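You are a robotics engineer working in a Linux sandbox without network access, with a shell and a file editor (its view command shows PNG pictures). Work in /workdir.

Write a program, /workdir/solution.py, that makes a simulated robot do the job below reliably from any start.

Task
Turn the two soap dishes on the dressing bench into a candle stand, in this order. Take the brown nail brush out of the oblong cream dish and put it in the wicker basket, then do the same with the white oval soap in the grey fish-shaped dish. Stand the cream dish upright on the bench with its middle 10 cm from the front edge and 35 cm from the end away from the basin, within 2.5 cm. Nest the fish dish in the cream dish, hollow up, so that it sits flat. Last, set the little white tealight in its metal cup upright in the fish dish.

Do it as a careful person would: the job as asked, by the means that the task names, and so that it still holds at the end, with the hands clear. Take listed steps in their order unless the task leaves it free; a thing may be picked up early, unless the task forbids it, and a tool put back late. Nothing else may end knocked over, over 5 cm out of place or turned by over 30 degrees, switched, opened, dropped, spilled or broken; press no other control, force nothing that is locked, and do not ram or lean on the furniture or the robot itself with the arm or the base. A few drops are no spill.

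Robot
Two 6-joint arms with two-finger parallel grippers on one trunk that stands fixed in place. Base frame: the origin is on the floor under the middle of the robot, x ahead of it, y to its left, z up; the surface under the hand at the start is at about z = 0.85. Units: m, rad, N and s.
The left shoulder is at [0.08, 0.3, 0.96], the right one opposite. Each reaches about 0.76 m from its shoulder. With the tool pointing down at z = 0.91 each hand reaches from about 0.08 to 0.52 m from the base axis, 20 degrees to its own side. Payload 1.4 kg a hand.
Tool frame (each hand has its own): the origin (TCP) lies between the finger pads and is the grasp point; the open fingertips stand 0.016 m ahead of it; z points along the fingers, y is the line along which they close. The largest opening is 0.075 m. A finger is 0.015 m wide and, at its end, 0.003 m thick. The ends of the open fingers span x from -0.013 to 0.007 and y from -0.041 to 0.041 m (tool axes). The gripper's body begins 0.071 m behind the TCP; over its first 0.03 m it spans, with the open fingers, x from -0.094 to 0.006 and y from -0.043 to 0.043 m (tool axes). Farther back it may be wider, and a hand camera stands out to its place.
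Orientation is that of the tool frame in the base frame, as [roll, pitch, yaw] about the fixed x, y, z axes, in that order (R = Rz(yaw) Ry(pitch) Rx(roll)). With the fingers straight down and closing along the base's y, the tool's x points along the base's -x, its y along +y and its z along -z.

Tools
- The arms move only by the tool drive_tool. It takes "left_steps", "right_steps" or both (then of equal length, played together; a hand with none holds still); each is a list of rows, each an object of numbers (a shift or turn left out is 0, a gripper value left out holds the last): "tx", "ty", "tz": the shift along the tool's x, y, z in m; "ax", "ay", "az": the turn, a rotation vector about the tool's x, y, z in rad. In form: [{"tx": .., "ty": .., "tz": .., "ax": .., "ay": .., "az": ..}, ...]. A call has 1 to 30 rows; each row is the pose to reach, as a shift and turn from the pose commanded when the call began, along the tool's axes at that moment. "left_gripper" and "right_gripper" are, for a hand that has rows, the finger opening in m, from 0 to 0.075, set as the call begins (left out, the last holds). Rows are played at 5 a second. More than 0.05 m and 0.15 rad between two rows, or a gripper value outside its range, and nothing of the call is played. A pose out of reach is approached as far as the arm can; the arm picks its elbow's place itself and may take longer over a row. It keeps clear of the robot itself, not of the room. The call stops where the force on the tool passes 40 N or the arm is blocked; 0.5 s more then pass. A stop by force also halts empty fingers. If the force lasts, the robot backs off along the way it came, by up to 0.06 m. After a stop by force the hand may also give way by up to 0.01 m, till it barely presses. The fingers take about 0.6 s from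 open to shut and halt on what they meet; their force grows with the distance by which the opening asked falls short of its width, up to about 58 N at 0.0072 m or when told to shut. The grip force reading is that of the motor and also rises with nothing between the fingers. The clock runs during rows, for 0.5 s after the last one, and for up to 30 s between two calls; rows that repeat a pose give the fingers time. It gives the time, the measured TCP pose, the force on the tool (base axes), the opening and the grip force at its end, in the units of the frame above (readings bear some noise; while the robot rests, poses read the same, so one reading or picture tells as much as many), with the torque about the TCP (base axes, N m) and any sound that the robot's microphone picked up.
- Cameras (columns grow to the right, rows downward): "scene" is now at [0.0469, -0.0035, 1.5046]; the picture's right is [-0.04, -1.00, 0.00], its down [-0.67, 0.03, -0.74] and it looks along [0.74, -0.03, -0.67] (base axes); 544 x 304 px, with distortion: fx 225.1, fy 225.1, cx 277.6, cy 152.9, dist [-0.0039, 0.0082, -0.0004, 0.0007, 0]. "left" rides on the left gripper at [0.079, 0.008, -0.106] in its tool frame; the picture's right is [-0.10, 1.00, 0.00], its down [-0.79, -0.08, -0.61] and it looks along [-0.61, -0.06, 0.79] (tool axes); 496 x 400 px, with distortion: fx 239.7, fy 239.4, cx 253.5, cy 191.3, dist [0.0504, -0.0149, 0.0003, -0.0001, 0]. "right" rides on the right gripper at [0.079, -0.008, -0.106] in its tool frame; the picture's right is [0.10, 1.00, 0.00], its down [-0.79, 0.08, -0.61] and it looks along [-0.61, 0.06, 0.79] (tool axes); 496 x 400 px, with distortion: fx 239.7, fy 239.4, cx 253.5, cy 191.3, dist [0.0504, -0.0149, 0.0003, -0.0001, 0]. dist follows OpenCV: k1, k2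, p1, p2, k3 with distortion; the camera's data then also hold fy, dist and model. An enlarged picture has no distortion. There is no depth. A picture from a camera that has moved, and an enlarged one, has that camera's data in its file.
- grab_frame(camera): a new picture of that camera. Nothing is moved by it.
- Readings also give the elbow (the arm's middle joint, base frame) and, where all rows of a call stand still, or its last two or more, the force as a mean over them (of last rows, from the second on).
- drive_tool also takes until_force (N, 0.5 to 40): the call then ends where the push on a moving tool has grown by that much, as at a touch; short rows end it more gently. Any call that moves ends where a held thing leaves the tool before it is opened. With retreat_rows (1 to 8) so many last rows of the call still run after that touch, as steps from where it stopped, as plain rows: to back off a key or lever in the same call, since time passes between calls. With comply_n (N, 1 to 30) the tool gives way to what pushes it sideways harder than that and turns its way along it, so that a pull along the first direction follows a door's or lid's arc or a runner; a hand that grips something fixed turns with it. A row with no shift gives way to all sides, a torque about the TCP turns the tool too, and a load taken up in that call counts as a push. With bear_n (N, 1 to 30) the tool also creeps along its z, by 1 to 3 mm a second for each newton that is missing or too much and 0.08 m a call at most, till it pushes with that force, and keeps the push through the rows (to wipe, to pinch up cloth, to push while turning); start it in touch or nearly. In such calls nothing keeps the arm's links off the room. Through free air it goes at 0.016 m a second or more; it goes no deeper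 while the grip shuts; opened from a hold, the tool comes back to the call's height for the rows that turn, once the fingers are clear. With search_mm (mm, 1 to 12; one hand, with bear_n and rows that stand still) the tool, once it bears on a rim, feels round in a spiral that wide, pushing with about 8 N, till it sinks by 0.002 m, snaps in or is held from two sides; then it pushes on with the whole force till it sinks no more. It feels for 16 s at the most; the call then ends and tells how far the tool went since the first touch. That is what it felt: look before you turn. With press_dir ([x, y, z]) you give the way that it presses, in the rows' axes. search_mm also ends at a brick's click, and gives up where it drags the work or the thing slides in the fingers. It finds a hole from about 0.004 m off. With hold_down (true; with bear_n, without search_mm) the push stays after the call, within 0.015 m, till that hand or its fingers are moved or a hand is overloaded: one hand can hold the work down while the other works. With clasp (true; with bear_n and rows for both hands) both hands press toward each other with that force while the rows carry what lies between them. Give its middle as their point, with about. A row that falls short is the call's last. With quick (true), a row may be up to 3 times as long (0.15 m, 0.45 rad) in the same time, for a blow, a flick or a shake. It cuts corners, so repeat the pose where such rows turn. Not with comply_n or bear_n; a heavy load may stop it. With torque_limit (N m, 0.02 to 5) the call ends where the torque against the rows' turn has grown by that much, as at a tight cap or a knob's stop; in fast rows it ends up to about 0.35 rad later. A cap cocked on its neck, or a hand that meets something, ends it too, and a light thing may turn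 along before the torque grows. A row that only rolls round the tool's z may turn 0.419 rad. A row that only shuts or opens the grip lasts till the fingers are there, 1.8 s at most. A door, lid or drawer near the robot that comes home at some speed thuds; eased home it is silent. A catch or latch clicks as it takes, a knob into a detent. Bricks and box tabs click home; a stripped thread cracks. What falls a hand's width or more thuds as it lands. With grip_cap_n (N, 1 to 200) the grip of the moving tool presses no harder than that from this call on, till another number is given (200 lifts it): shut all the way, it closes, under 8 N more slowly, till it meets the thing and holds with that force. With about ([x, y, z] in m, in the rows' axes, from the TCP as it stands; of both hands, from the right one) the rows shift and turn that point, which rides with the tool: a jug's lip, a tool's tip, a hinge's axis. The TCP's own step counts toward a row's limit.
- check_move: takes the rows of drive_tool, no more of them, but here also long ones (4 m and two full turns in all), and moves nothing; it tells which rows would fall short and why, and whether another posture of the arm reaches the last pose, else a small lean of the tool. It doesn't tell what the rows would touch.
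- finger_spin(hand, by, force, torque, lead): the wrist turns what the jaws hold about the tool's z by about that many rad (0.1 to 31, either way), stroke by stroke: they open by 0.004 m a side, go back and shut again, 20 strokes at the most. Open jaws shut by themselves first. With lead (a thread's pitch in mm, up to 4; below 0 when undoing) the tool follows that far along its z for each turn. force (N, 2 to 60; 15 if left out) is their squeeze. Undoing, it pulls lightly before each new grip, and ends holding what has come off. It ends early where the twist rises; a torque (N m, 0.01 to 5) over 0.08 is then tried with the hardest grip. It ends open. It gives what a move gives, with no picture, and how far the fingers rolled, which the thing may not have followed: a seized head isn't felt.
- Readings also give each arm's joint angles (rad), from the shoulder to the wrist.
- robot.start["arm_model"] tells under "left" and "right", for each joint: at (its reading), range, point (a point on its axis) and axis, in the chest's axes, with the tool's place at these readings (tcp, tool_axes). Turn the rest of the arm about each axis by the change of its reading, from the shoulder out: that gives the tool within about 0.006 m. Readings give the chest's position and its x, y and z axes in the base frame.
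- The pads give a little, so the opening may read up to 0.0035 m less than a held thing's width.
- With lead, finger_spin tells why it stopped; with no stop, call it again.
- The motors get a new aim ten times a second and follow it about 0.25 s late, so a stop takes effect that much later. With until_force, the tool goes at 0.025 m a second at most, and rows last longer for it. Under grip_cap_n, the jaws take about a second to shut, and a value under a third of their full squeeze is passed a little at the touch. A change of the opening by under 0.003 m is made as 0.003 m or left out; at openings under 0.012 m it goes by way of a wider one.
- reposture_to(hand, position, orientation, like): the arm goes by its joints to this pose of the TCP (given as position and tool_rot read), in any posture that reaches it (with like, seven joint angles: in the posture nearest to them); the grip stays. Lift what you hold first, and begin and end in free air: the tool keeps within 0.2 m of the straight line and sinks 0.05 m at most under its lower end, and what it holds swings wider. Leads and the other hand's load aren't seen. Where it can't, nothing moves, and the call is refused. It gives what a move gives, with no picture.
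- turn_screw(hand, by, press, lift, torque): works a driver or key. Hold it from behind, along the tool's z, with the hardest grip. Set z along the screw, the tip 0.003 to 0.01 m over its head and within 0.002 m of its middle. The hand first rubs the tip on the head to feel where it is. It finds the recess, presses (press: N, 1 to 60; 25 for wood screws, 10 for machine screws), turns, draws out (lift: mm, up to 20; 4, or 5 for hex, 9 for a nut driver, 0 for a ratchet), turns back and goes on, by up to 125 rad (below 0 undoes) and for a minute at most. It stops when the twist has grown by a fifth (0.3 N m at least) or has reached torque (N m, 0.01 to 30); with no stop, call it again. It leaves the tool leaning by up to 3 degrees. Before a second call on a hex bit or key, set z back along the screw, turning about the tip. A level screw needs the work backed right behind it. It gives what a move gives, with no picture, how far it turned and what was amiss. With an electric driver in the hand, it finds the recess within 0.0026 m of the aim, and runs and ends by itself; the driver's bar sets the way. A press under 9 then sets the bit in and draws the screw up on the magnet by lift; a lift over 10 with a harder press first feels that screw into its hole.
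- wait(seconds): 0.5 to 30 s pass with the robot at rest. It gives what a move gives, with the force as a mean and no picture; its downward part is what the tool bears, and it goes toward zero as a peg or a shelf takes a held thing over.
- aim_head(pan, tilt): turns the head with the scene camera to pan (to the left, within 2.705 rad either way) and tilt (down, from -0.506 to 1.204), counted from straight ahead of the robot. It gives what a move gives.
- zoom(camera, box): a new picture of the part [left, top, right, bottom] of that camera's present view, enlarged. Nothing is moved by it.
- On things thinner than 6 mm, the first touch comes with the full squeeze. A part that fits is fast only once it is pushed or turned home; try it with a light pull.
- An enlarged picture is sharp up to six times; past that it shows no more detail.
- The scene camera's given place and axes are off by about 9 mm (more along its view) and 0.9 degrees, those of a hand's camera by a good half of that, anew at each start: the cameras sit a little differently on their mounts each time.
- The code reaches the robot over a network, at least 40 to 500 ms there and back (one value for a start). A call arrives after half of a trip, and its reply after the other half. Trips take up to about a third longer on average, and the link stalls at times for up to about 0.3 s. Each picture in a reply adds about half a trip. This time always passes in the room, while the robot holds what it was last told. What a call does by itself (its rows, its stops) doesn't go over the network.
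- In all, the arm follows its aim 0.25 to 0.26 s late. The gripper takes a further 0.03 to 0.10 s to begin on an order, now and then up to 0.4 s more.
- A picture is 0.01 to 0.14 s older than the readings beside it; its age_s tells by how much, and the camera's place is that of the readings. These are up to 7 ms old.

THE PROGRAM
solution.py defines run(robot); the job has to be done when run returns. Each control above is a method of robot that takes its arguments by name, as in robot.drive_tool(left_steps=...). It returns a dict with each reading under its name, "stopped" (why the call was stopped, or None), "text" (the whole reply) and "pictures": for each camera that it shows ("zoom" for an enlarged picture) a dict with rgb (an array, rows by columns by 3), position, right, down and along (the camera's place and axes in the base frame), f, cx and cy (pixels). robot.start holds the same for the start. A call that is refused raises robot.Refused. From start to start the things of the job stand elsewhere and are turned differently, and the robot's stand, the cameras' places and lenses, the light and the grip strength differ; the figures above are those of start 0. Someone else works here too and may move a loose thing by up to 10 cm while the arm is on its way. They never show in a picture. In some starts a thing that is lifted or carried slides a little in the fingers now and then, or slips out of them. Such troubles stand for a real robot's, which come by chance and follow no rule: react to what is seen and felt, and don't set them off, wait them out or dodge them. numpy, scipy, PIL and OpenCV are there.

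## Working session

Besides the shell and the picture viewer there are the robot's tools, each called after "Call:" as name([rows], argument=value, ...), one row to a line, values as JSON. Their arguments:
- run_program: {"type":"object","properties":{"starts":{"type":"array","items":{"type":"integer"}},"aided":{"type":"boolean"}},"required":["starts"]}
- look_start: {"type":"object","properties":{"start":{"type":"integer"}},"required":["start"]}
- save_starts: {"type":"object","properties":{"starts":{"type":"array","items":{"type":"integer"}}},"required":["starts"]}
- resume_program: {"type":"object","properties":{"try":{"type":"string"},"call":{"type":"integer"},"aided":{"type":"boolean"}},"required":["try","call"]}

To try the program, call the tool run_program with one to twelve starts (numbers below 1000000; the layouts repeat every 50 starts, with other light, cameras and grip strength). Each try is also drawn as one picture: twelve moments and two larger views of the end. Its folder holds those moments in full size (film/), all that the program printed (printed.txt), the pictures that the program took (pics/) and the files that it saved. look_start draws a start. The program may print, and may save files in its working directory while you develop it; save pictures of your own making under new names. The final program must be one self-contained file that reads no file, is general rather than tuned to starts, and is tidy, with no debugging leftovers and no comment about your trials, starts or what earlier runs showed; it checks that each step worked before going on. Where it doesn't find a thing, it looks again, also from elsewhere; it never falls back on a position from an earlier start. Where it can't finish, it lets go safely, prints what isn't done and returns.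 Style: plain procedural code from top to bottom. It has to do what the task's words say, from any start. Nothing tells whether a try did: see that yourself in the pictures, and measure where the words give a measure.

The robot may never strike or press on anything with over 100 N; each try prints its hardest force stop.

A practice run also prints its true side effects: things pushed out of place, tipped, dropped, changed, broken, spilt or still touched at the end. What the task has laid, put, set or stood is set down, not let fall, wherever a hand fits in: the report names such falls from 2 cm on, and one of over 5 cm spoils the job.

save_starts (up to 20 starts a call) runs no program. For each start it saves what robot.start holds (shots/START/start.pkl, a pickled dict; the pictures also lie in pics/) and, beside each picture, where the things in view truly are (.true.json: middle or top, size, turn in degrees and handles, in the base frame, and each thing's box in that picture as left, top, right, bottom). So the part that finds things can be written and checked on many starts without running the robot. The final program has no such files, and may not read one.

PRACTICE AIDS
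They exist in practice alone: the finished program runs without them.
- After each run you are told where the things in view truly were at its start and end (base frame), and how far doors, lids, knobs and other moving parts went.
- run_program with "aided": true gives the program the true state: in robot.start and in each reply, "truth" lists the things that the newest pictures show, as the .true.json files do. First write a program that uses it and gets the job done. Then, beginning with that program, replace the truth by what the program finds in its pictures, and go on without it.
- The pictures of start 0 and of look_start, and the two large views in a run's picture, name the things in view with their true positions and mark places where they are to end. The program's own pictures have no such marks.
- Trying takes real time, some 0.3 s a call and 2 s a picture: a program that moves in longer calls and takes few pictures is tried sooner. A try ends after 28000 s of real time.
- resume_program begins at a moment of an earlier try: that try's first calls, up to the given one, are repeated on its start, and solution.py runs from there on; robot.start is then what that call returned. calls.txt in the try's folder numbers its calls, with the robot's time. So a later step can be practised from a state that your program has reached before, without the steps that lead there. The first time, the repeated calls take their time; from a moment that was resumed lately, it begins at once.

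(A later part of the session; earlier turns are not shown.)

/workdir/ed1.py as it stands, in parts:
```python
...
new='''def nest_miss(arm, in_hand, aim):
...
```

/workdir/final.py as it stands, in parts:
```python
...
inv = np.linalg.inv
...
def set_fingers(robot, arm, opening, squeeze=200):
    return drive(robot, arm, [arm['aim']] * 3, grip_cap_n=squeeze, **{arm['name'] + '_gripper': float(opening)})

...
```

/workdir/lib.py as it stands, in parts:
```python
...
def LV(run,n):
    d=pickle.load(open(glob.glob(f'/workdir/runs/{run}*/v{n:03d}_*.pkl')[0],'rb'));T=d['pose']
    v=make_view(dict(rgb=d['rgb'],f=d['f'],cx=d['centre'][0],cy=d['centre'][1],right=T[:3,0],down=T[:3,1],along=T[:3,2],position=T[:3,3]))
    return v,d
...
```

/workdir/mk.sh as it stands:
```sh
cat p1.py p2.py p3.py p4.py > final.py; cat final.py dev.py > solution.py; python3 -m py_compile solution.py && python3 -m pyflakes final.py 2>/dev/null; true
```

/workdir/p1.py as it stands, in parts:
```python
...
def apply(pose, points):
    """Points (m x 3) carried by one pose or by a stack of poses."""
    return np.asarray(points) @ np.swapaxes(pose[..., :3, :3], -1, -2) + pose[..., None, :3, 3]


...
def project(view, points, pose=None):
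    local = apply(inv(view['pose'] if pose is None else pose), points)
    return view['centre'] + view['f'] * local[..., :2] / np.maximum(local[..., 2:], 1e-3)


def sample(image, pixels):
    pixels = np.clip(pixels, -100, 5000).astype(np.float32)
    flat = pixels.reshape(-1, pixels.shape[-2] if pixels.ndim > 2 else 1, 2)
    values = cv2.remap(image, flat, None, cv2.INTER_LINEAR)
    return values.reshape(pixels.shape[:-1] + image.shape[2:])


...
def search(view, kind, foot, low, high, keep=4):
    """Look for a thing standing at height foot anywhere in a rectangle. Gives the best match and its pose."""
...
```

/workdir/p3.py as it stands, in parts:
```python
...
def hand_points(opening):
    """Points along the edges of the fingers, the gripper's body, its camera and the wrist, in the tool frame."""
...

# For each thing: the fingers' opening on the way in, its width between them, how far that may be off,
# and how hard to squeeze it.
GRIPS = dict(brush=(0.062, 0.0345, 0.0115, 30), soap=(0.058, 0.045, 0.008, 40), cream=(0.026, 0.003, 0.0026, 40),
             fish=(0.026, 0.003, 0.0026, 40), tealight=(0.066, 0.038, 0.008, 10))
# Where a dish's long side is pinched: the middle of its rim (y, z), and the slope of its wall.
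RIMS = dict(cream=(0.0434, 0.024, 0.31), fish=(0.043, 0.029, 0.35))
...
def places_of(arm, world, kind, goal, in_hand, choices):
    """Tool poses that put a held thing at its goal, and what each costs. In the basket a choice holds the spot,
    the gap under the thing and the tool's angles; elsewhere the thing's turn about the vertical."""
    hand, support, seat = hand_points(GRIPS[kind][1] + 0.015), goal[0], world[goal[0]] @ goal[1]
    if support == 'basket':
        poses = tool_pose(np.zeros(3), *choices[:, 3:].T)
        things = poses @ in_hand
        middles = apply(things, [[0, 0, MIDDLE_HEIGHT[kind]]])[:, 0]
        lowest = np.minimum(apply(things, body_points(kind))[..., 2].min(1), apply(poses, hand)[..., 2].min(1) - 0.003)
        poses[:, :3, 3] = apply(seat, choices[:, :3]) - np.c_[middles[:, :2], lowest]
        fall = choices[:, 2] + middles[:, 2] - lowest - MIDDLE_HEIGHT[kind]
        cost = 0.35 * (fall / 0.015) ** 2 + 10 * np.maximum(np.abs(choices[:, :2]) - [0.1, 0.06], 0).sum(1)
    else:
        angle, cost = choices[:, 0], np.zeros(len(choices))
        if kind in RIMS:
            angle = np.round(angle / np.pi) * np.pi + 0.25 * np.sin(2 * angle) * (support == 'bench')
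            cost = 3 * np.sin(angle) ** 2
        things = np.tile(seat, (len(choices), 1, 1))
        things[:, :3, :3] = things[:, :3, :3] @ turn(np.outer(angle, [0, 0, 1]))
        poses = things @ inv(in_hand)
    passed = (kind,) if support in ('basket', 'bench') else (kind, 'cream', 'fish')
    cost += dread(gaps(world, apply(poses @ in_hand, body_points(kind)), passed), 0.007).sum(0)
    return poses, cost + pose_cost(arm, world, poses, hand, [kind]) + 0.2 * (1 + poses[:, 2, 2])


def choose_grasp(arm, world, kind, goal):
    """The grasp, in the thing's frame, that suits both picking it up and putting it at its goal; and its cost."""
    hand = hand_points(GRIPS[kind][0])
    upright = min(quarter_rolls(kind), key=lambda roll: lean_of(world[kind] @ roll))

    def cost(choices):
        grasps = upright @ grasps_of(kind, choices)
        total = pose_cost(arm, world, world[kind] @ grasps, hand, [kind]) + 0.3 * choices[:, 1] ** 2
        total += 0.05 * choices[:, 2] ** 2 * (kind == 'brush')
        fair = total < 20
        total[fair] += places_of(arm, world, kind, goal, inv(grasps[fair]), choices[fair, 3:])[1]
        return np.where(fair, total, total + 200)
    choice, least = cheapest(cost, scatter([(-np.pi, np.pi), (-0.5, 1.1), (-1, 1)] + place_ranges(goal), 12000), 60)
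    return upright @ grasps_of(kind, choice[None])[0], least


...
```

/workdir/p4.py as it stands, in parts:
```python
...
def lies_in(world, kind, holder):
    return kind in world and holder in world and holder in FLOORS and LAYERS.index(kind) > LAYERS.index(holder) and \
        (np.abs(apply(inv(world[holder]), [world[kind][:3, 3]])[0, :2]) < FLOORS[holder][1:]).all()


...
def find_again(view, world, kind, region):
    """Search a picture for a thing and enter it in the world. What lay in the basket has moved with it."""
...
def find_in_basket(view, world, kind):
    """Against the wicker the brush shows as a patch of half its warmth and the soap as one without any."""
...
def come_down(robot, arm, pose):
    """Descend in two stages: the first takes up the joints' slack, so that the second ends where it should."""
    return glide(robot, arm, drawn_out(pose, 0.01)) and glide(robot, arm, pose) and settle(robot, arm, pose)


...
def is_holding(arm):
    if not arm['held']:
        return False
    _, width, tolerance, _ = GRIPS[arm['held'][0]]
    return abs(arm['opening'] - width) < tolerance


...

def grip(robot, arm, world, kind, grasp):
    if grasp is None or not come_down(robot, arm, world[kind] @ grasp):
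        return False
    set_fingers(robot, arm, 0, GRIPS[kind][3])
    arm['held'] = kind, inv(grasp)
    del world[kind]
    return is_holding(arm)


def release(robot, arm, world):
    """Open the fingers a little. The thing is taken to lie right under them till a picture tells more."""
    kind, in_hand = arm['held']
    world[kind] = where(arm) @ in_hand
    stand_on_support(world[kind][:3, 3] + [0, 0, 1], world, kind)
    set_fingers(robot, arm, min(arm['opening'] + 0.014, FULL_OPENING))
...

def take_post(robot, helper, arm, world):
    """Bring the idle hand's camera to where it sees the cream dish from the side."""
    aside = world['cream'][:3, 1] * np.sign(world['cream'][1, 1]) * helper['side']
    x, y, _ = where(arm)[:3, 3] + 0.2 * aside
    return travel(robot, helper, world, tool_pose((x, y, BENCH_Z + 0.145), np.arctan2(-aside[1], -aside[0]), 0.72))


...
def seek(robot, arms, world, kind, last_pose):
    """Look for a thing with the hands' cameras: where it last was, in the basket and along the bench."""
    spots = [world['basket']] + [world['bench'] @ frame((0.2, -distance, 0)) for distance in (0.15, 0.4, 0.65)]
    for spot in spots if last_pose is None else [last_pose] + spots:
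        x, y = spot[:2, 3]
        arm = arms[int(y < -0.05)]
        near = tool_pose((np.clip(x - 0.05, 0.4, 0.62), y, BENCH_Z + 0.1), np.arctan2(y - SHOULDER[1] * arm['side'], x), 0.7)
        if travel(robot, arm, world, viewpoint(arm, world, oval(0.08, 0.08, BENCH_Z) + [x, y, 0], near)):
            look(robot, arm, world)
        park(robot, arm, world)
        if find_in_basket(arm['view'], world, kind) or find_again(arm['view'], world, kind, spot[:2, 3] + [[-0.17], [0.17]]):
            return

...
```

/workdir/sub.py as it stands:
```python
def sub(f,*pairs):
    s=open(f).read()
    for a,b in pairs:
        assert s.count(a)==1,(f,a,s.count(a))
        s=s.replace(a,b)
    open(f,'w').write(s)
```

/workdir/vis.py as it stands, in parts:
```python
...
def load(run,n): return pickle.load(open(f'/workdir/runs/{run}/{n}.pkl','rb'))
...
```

View /workdir/o.png

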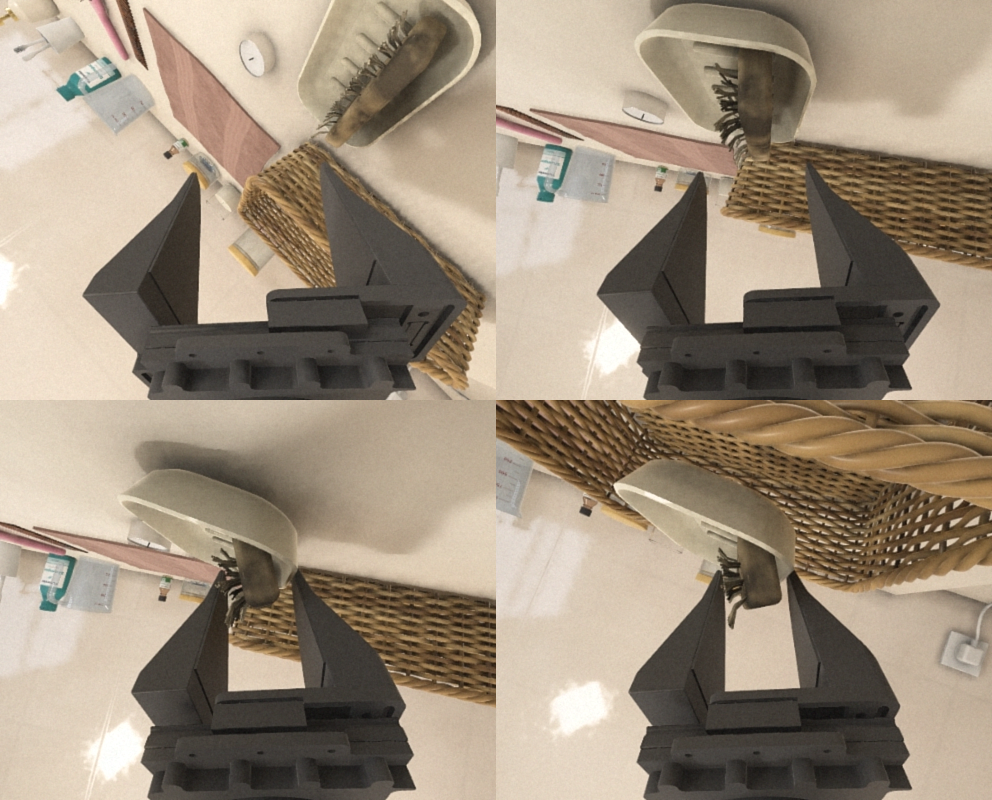

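```bash
cd /workdir; python3 - <<'E'
import glob,re
for kind,h in(('brush','cre'),('soap','fis')):
    v=[];w=[]
    for f in sorted(glob.glob('runs/0[34]*/log.txt')):
        L=open(f).read().split('\n')
        for i,l in enumerate(L):
            m=re.search(r'PICK %s True (\S+)'%kind,l)
            if m:
                w.append(float(m.group(1)))
                for k in L[i+1:i+4]:
                    if ' look ' in k:
                        mm=re.search(h+r' (\d\.\d+)',k);v.append((float(mm.group(1)) if mm else 0,f[5:-8],m.group(1)));break
    v.sort();print(kind,len(v),v[:22]);print(sorted(w)[:12],sorted(w)[-12:])
E
```

```text
brush 98 [(0, '043_start646', '0.0437'), (0.11, '043_start646', '0.0442'), (0.24, '043_start647', '0.0401'), (0.34, '043_start645', '0.0354'), (0.35, '043_start645', '0.0354'), (0.36, '043_start642', '0.0354'), (0.38, '043_start647', '0.0354'), (0.4, '041_start643', '0.0354'), (0.4, '043_start640', '0.0353'), (0.41, '043_start646', '0.0445'), (0.44, '036_start413', '0.0353'), (0.45, '043_start644', '0.0442'), (0.48, '033_start358', '0.0353'), (0.49, '041_start637', '0.0355'), (0.49, '043_start642', '0.0354'), (0.5, '037_start428', '0.0355'), (0.5, '040_start500', '0.0354'), (0.5, '041_start637', '0.0355'), (0.5, '041_start643', '0.0354'), (0.51, '041_start630', '0.0353'), (0.52, '031_start358', '0.0353'), (0.52, '036_start410', '0.0355')]
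[0.0263, 0.0265, 0.0265, 0.0265, 0.0352, 0.0352, 0.0352, 0.0352, 0.0352, 0.0353, 0.0353, 0.0353] [0.0401, 0.0432, 0.0434, 0.0435, 0.0437, 0.0439, 0.0441, 0.0442, 0.0442, 0.0443, 0.0445, 0.0445]
soap 55 [(0.39, '041_start630', '0.0446'), (0.58, '033_start358', '0.045'), (0.61, '036_start417', '0.0452'), (0.61, '037_start431', '0.0451'), (0.62, '033_start323', '0.0451'), (0.62, '040_start512', '0.045'), (0.63, '037_start426', '0.0452'), (0.64, '036_start420', '0.0452'), (0.64, '037_start434', '0.0451'), (0.64, '040_start508', '0.0451'), (0.64, '040_start516', '0.045'), (0.65, '036_start404', '0.0451'), (0.66, '040_start500', '0.0452'), (0.67, '031_start323', '0.0451'), (0.67, '037_start427', '0.0449'), (0.67, '041_start641', '0.0428'), (0.67, '041_start641', '0.0451'), (0.68, '031_start358', '0.0453'), (0.68, '033_start330', '0.0454'), (0.68, '040_start501', '0.0452'), (0.69, '036_start406', '0.0451'), (0.69, '036_start419', '0.0452')]
[0.0428, 0.0446, 0.0446, 0.0448, 0.0449, 0.0449, 0.0449, 0.045, 0.045, 0.045, 0.045, 0.045] [0.0452, 0.0452, 0.0452, 0.0452, 0.0452, 0.0452, 0.0452, 0.0452, 0.0453, 0.0454, 0.0454, 0.0455]
```

```bash
cd /workdir; sed -n '/^\[62 /,$p' runs/043_start640/log.txt | cut -c1-300 | head -40; cat runs/043_start640/printed.txt; ls runs/043_start640/*.pkl | tail -5; cat lib.py | head -50
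```

```text
[62 134/291] shut 0.0353 27.5
[62 134/291] PICK brush True 0.0353
[64 136/298] look right tcp (578.0 -231.0 880.8 y-125 l141.5) corr [ 2.2  0.2 -1.8  0.   0.2  0.1] bas 0.40/0 cre 0.40/0 fis 0.61/1 soa 0.59/1 tea 0.67/2
[64 136/298]     held 0.60 [-2.8 -0.6 -2.4  1.  -4.7  0.1] (583.1 -223.6 859.3 y55 l4.4) brush true [0.589, -0.213, 0.869] yaw 56.0 tilt 2 foot 0.854
[66 142/320] !! CHAOS drop brush (605.7 -157.0 994.1 y27 l4.8)
[66 142/320] PUT FAILED 0.0473
[67 144/324] RELEASE 0.0613
[75 156/352]   find brush False 0.00 
[75 156/352] survey bas(645.5 -3.2 850.0 y89) cre(453.2 -141.5 850.0 y-180) fis(458.1 139.5 850.0 y-1) soa(457.8 139.5 854.0 y178) tea(515.0 -253.0 850.0 y0) ben(350.8 353.0 850.0 y-1)
[75 156/352]     cre [0.46, -0.131, 0.862] y-179.0 t0 | fis [0.449, 0.15, 0.865] y180.0 t0 | bru [0.693, -0.192, 0.869] y-28.0 t180 | soa [0.46, 0.15, 0.871] y-180.0 t0 | tea [0.523, -0.242, 0.858] y88.0 t0
[75 156/352]   inbasket brush False
[75 156/352]   find brush False 0.00 
[77 164/368] look right tcp (506.1 -125.0 1031.3 y169 l137.8) corr [-0.5 -1.6  0.5  0.1 -0.4 -0.2] bas 0.72/1 cre 0.35/0
[79 171/380]   inbasket brush True
[79 171/380] SEEK brush True
[79 171/380] end 380s real cpu 39 MB 213
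Not done as asked, since it slipped and fell in: put the nail brush in the basket
runs/043_start640/v055_right.pkl
runs/043_start640/v059_right.pkl
runs/043_start640/v064_right.pkl
runs/043_start640/v075_head.pkl
runs/043_start640/v077_right.pkl
import sys,pickle,json,time,glob
exec(open('/workdir/final.py').read())
import types;P=types.SimpleNamespace(**globals())
from dbg import truthposes,draw
from vis import mont
np.set_printoptions(linewidth=220,suppress=True,precision=3)
def LV(run,n):
    d=pickle.load(open(glob.glob(f'/workdir/runs/{run}*/v{n:03d}_*.pkl')[0],'rb'));T=d['pose']
    v=make_view(dict(rgb=d['rgb'],f=d['f'],cx=d['centre'][0],cy=d['centre'][1],right=T[:3,0],down=T[:3,1],along=T[:3,2],position=T[:3,3]))
    return v,d
def crop(v,p,h,s):
    u=project(v,[p])[0];im=cv2.getRectSubPix(v['rgb'],(2*h,2*h),(float(u[0]),float(u[1])))
    return cv2.resize(im,None,fx=s,fy=s,interpolation=cv2.INTER_CUBIC)
```

```bash
cd /workdir; export OMP_NUM_THREADS=1 OPENBLAS_NUM_THREADS=1; cat > t45.py <<'E'
from lib import *
from PIL import Image
v,d=LV('043_start640',77);h,dh=LV('043_start640',75)
w=d['world']
im=v['rgb'].copy()
grid = np.dstack(np.meshgrid(np.arange(-0.12, 0.12, 0.002), np.arange(-0.08, 0.08, 0.002), [0.03], indexing='ij'))
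grid = apply(w['basket'], grid);pixels = project(v, grid)
free = cv2.erode(np.uint8(sample(v['free'], pixels) > 0.99), np.ones((9, 9), np.uint8)) > 0
warmth = cv2.blur(sample(v['maps'], pixels)[..., 1], (9, 9))
print(free.mean(),np.median(warmth[free]),warmth[free].min())
patch=free&(warmth<0.58*np.median(warmth[free]))
print(patch.sum())
for p in pixels[free][::7]: im[int(p[1]),int(p[0])]=(0,255,0)
for p in pixels[patch]: im[int(p[1]),int(p[0])]=(255,0,0)
W=Image.new('RGB',(496+600,420));W.paste(Image.fromarray(im),(0,0));W.paste(Image.fromarray(h['rgb'][:420,400:1000]),(496,0));W.save('o.png')
E
python3 t45.py
```

```text
0.9904166666666666 0.36682075 0.20631632
18
```

View /workdir/o.png

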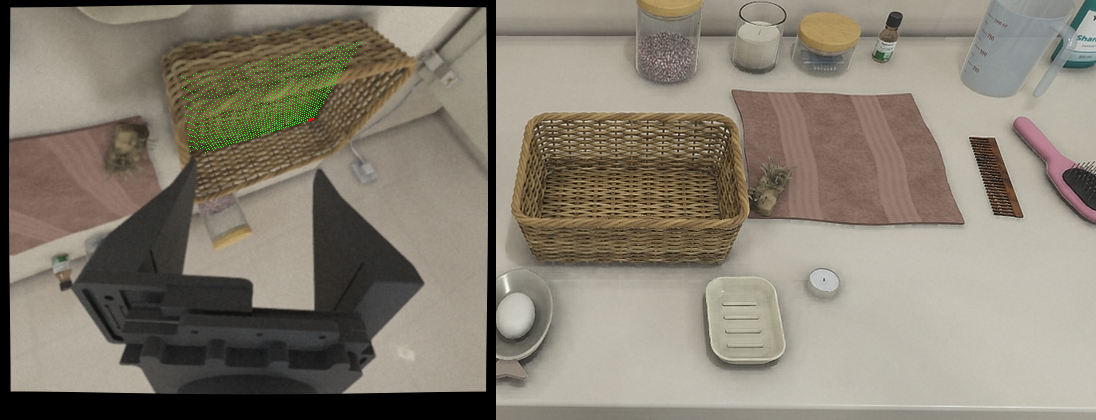

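```bash
cd /workdir; export OMP_NUM_THREADS=1 OPENBLAS_NUM_THREADS=1; cp final.py old/final_043.py; python3 - <<'E'
from sub import sub
sub('p3.py',
("""# For each thing: the fingers' opening on the way in, its width between them, how far that may be off,
# and how hard to squeeze it.
GRIPS = dict(brush=(0.062, 0.0345, 0.0115, 30), soap=(0.058, 0.045, 0.008, 40), cream=(0.026, 0.003, 0.0026, 40),
             fish=(0.026, 0.003, 0.0026, 40), tealight=(0.066, 0.038, 0.008, 10))
""","""# For each thing: the fingers' opening on the way in, its widths between them (the brush may lie on any face),
# how far those may be off, and how hard to squeeze it.
GRIPS = dict(brush=(0.062, [0.0354, 0.0264, 0.0439], 0.0028, 30), soap=(0.058, [0.045], 0.008, 40),
             cream=(0.026, [0.003], 0.0026, 40), fish=(0.026, [0.003], 0.0026, 40), tealight=(0.066, [0.038], 0.008, 10))
"""),
("hand_points(GRIPS[kind][1] + 0.015)","hand_points(GRIPS[kind][1][0] + 0.015)"),
("""    hand = hand_points(GRIPS[kind][0])
    upright =""","""    opening, widths = GRIPS[kind][:2]
    closing = np.concatenate([hand_points(between) for between in np.linspace(min(widths), opening, 4)[:-1]])
    hand = np.r_[hand_points(opening), closing[closing[:, 2] > 0.01]]
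    upright ="""))
sub('p4.py',
("""    _, width, tolerance, _ = GRIPS[arm['held'][0]]
    return abs(arm['opening'] - width) < tolerance
""","""    _, widths, tolerance, _ = GRIPS[arm['held'][0]]
    return min(widths) - tolerance < arm['opening'] < max(widths) + tolerance
"""),
("""def grip(robot, arm, world, kind, grasp):
    if grasp is None or not come_down(robot, arm, world[kind] @ grasp):
        return False
    set_fingers(robot, arm, 0, GRIPS[kind][3])
    arm['held'] = kind, inv(grasp)
    del world[kind]
    return is_holding(arm)


""",""),
("""def take_post(""","""def grip(robot, arm, world, kind, grasp):
    \"\"\"Come down and shut the fingers. They let go again where their opening isn't that of the thing alone.\"\"\"
    if grasp is None or not come_down(robot, arm, world[kind] @ grasp):
        return False
    _, widths, tolerance, squeeze = GRIPS[kind]
    set_fingers(robot, arm, 0, squeeze)
    arm['held'] = kind, inv(grasp)
    del world[kind]
    if min(abs(arm['opening'] - width) for width in widths) > tolerance:
        release(robot, arm, world)
    return is_holding(arm)


def take_post("""),
("""        if find_in_basket(arm['view'], world, kind) or find_again(arm['view'], world, kind, spot[:2, 3] + [[-0.17], [0.17]]):
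            return""","""        if lies_in({**world, kind: spot}, kind, 'basket') and find_in_basket(arm['view'], world, kind) \\
                or find_again(arm['view'], world, kind, spot[:2, 3] + [[-0.17], [0.17]]):
            return"""))
E
sh mk.sh; cat > t46.py <<'E'
import sys,pickle,time,glob
def env(f):
    g={};exec(open(f).read(),g);return g
A,B=env('old/final_043.py'),env('final.py')
import numpy as np
np.set_printoptions(linewidth=220,suppress=True,precision=3)
for run,n,kinds in [('043_start647',170,['brush']),('040_start500',9,None),('040_start507',9,None),('040_start521',9,None)]:
    s=pickle.load(open('runs/%s/s%03d.pkl'%(run,n),'rb'))
    for kind in kinds or ['brush','soap','cream','fish','tealight']:
        w=dict(s['world'])
        if kind=='cream': w.pop('brush')
        if kind=='fish': w.pop('soap');w.pop('brush')
        if kind=='tealight': w.pop('soap')
        for arm in s['arms']:
            out=[]
            for g in A,B:
                t=time.time();gr,c=g['choose_grasp'](arm,w,kind,g['GOALS'][kind]);out.append('%.2f %s %.1fs'%(c,gr[:3,2],time.time()-t))
            print(run[-3:],kind,arm['name'],*out)
E
python3 t46.py
```

```text
647 brush left 2.13 [ 0.766 -0.643  0.   ] 0.7s 3.28 [ 0.541 -0.841  0.   ] 0.7s
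647 brush right 2.48 [ 0.808 -0.59   0.   ] 0.7s 3.31 [ 0.808 -0.59   0.   ] 0.7sTraceback (most recent call last):
  File "/workdir/t46.py", line 17, in <module>
    t=time.time();gr,c=g['choose_grasp'](arm,w,kind,g['GOALS'][kind]);out.append('%.2f %s %.1fs'%(c,gr[:3,2],time.time()-t))
                       ~~~~~~~~~~~~~~~~~^^^^^^^^^^^^^^^^^^^^^^^^^^^^^
  File "<string>", line 842, in choose_grasp
  File "<string>", line 66, in cheapest
  File "<string>", line 837, in cost
  File "<string>", line 745, in pose_cost
  File "<string>", line 715, in gaps
KeyError: 'bench'
```

```bash
cd /workdir; export OMP_NUM_THREADS=1 OPENBLAS_NUM_THREADS=1; python3 - <<'E'
s=open('t46.py').read()
s=s.replace("s=pickle.load(open('runs/%s/s%03d.pkl'%(run,n),'rb'))","s=next(x for x in (pickle.load(open(f,'rb')) for f in sorted(glob.glob('runs/%s/s*.pkl'%run)) if int(f[-7:-4])>=n) if 'bench' in x['world'])")
open('t46.py','w').write(s)
E
python3 t46.py
```

```text
647 brush left 2.13 [ 0.766 -0.643  0.   ] 0.8s 3.28 [ 0.541 -0.841  0.   ] 0.8s
647 brush right 2.48 [ 0.808 -0.59   0.   ] 0.8s 3.31 [ 0.808 -0.59   0.   ] 0.8s
500 brush left 1.43 [ 0.725  0.    -0.689] 0.8s 1.49 [ 0.795  0.    -0.607] 0.7s
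500 brush right 1.71 [ 0.766  0.    -0.643] 0.7s 1.63 [ 0.719  0.    -0.695] 0.9s
500 soap left 1.92 [ 0.299  0.    -0.954] 1.3s 1.92 [ 0.299  0.    -0.954] 1.2s
500 soap right 253.99 [ 0.891  0.    -0.454] 0.2s 253.99 [ 0.891  0.    -0.454] 0.2s
500 cream left 0.23 [-0.439  0.274 -0.856] 0.6s 0.23 [-0.439  0.274 -0.856] 0.6s
500 cream right 0.15 [-0.334 -0.288 -0.898] 0.6s 0.15 [-0.334 -0.288 -0.898] 0.6s
500 fish left 0.51 [ 0.424 -0.311 -0.851] 0.5s 0.51 [ 0.424 -0.311 -0.851] 0.5s
500 fish right 0.67 [ 0.671  0.254 -0.696] 0.4s 0.67 [ 0.671  0.254 -0.696] 0.5s
500 tealight left 12.52 [ 0.558 -0.618 -0.553] 0.4s 12.52 [ 0.558 -0.618 -0.553] 0.4s
500 tealight right 1.78 [ 0.749  0.265 -0.607] 0.6s 1.78 [ 0.749  0.265 -0.607] 0.6s
507 brush left 1.21 [-0.67   0.    -0.742] 0.8s 1.19 [-0.601  0.    -0.799] 0.7s
507 brush right 2.18 [-0.834  0.    -0.552] 0.7s 1.99 [-0.751  0.    -0.66 ] 0.8s
507 soap left 1.72 [-0.002  0.    -1.   ] 0.8s 1.72 [-0.006  0.    -1.   ] 0.8s
507 soap right 268.58 [-0.891  0.    -0.454] 0.2s 268.58 [-0.891  0.    -0.454] 0.2s
507 cream left 0.12 [ 0.182 -0.3   -0.936] 0.6s 0.12 [ 0.182 -0.3   -0.936] 0.6s
507 cream right 0.14 [ 0.291  0.292 -0.911] 0.6s 0.14 [ 0.291  0.292 -0.911] 0.6s
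507 fish left 0.35 [ 0.16  -0.338 -0.927] 0.5s 0.35 [ 0.16  -0.338 -0.927] 0.6s
507 fish right 0.73 [ 0.777  0.216 -0.591] 0.5s 0.73 [ 0.777  0.216 -0.591] 0.5s
507 tealight left 0.78 [ 0.27  -0.446 -0.853] 0.6s 0.78 [ 0.27  -0.446 -0.853] 0.6s
507 tealight right 2.14 [ 0.171  0.785 -0.595] 0.6s 2.14 [ 0.224  0.772 -0.595] 0.7s
521 brush left 1.20 [ 0.709  0.    -0.705] 0.7s 1.20 [ 0.709  0.    -0.705] 0.7s
521 brush right 1.26 [ 0.275  0.    -0.961] 0.8s 1.26 [ 0.302  0.    -0.953] 0.8s
521 soap left 1.49 [-0.228  0.    -0.974] 0.8s 1.49 [-0.228  0.    -0.974] 0.8s
521 soap right 2.87 [-0.795  0.    -0.607] 0.7s 2.87 [-0.795  0.    -0.607] 0.7s
521 cream left 0.22 [ 0.395 -0.28  -0.875] 0.6s 0.22 [ 0.395 -0.28  -0.875] 0.6s
521 cream right 0.12 [ 0.267  0.294 -0.918] 0.6s 0.12 [ 0.267  0.294 -0.918] 0.7s
521 fish left 0.47 [ 0.365 -0.319 -0.874] 0.5s 0.47 [ 0.365 -0.319 -0.874] 0.5s
521 fish right 0.51 [ 0.428  0.31  -0.849] 0.5s 0.51 [ 0.428  0.31  -0.849] 0.5s
521 tealight left 283.13 [ 0.526 -0.719 -0.454] 0.2s 283.13 [ 0.526 -0.719 -0.454] 0.2s
521 tealight right 1.12 [ 0.648 -0.06  -0.759] 0.6s 1.12 [ 0.648 -0.06  -0.759] 0.6s
```

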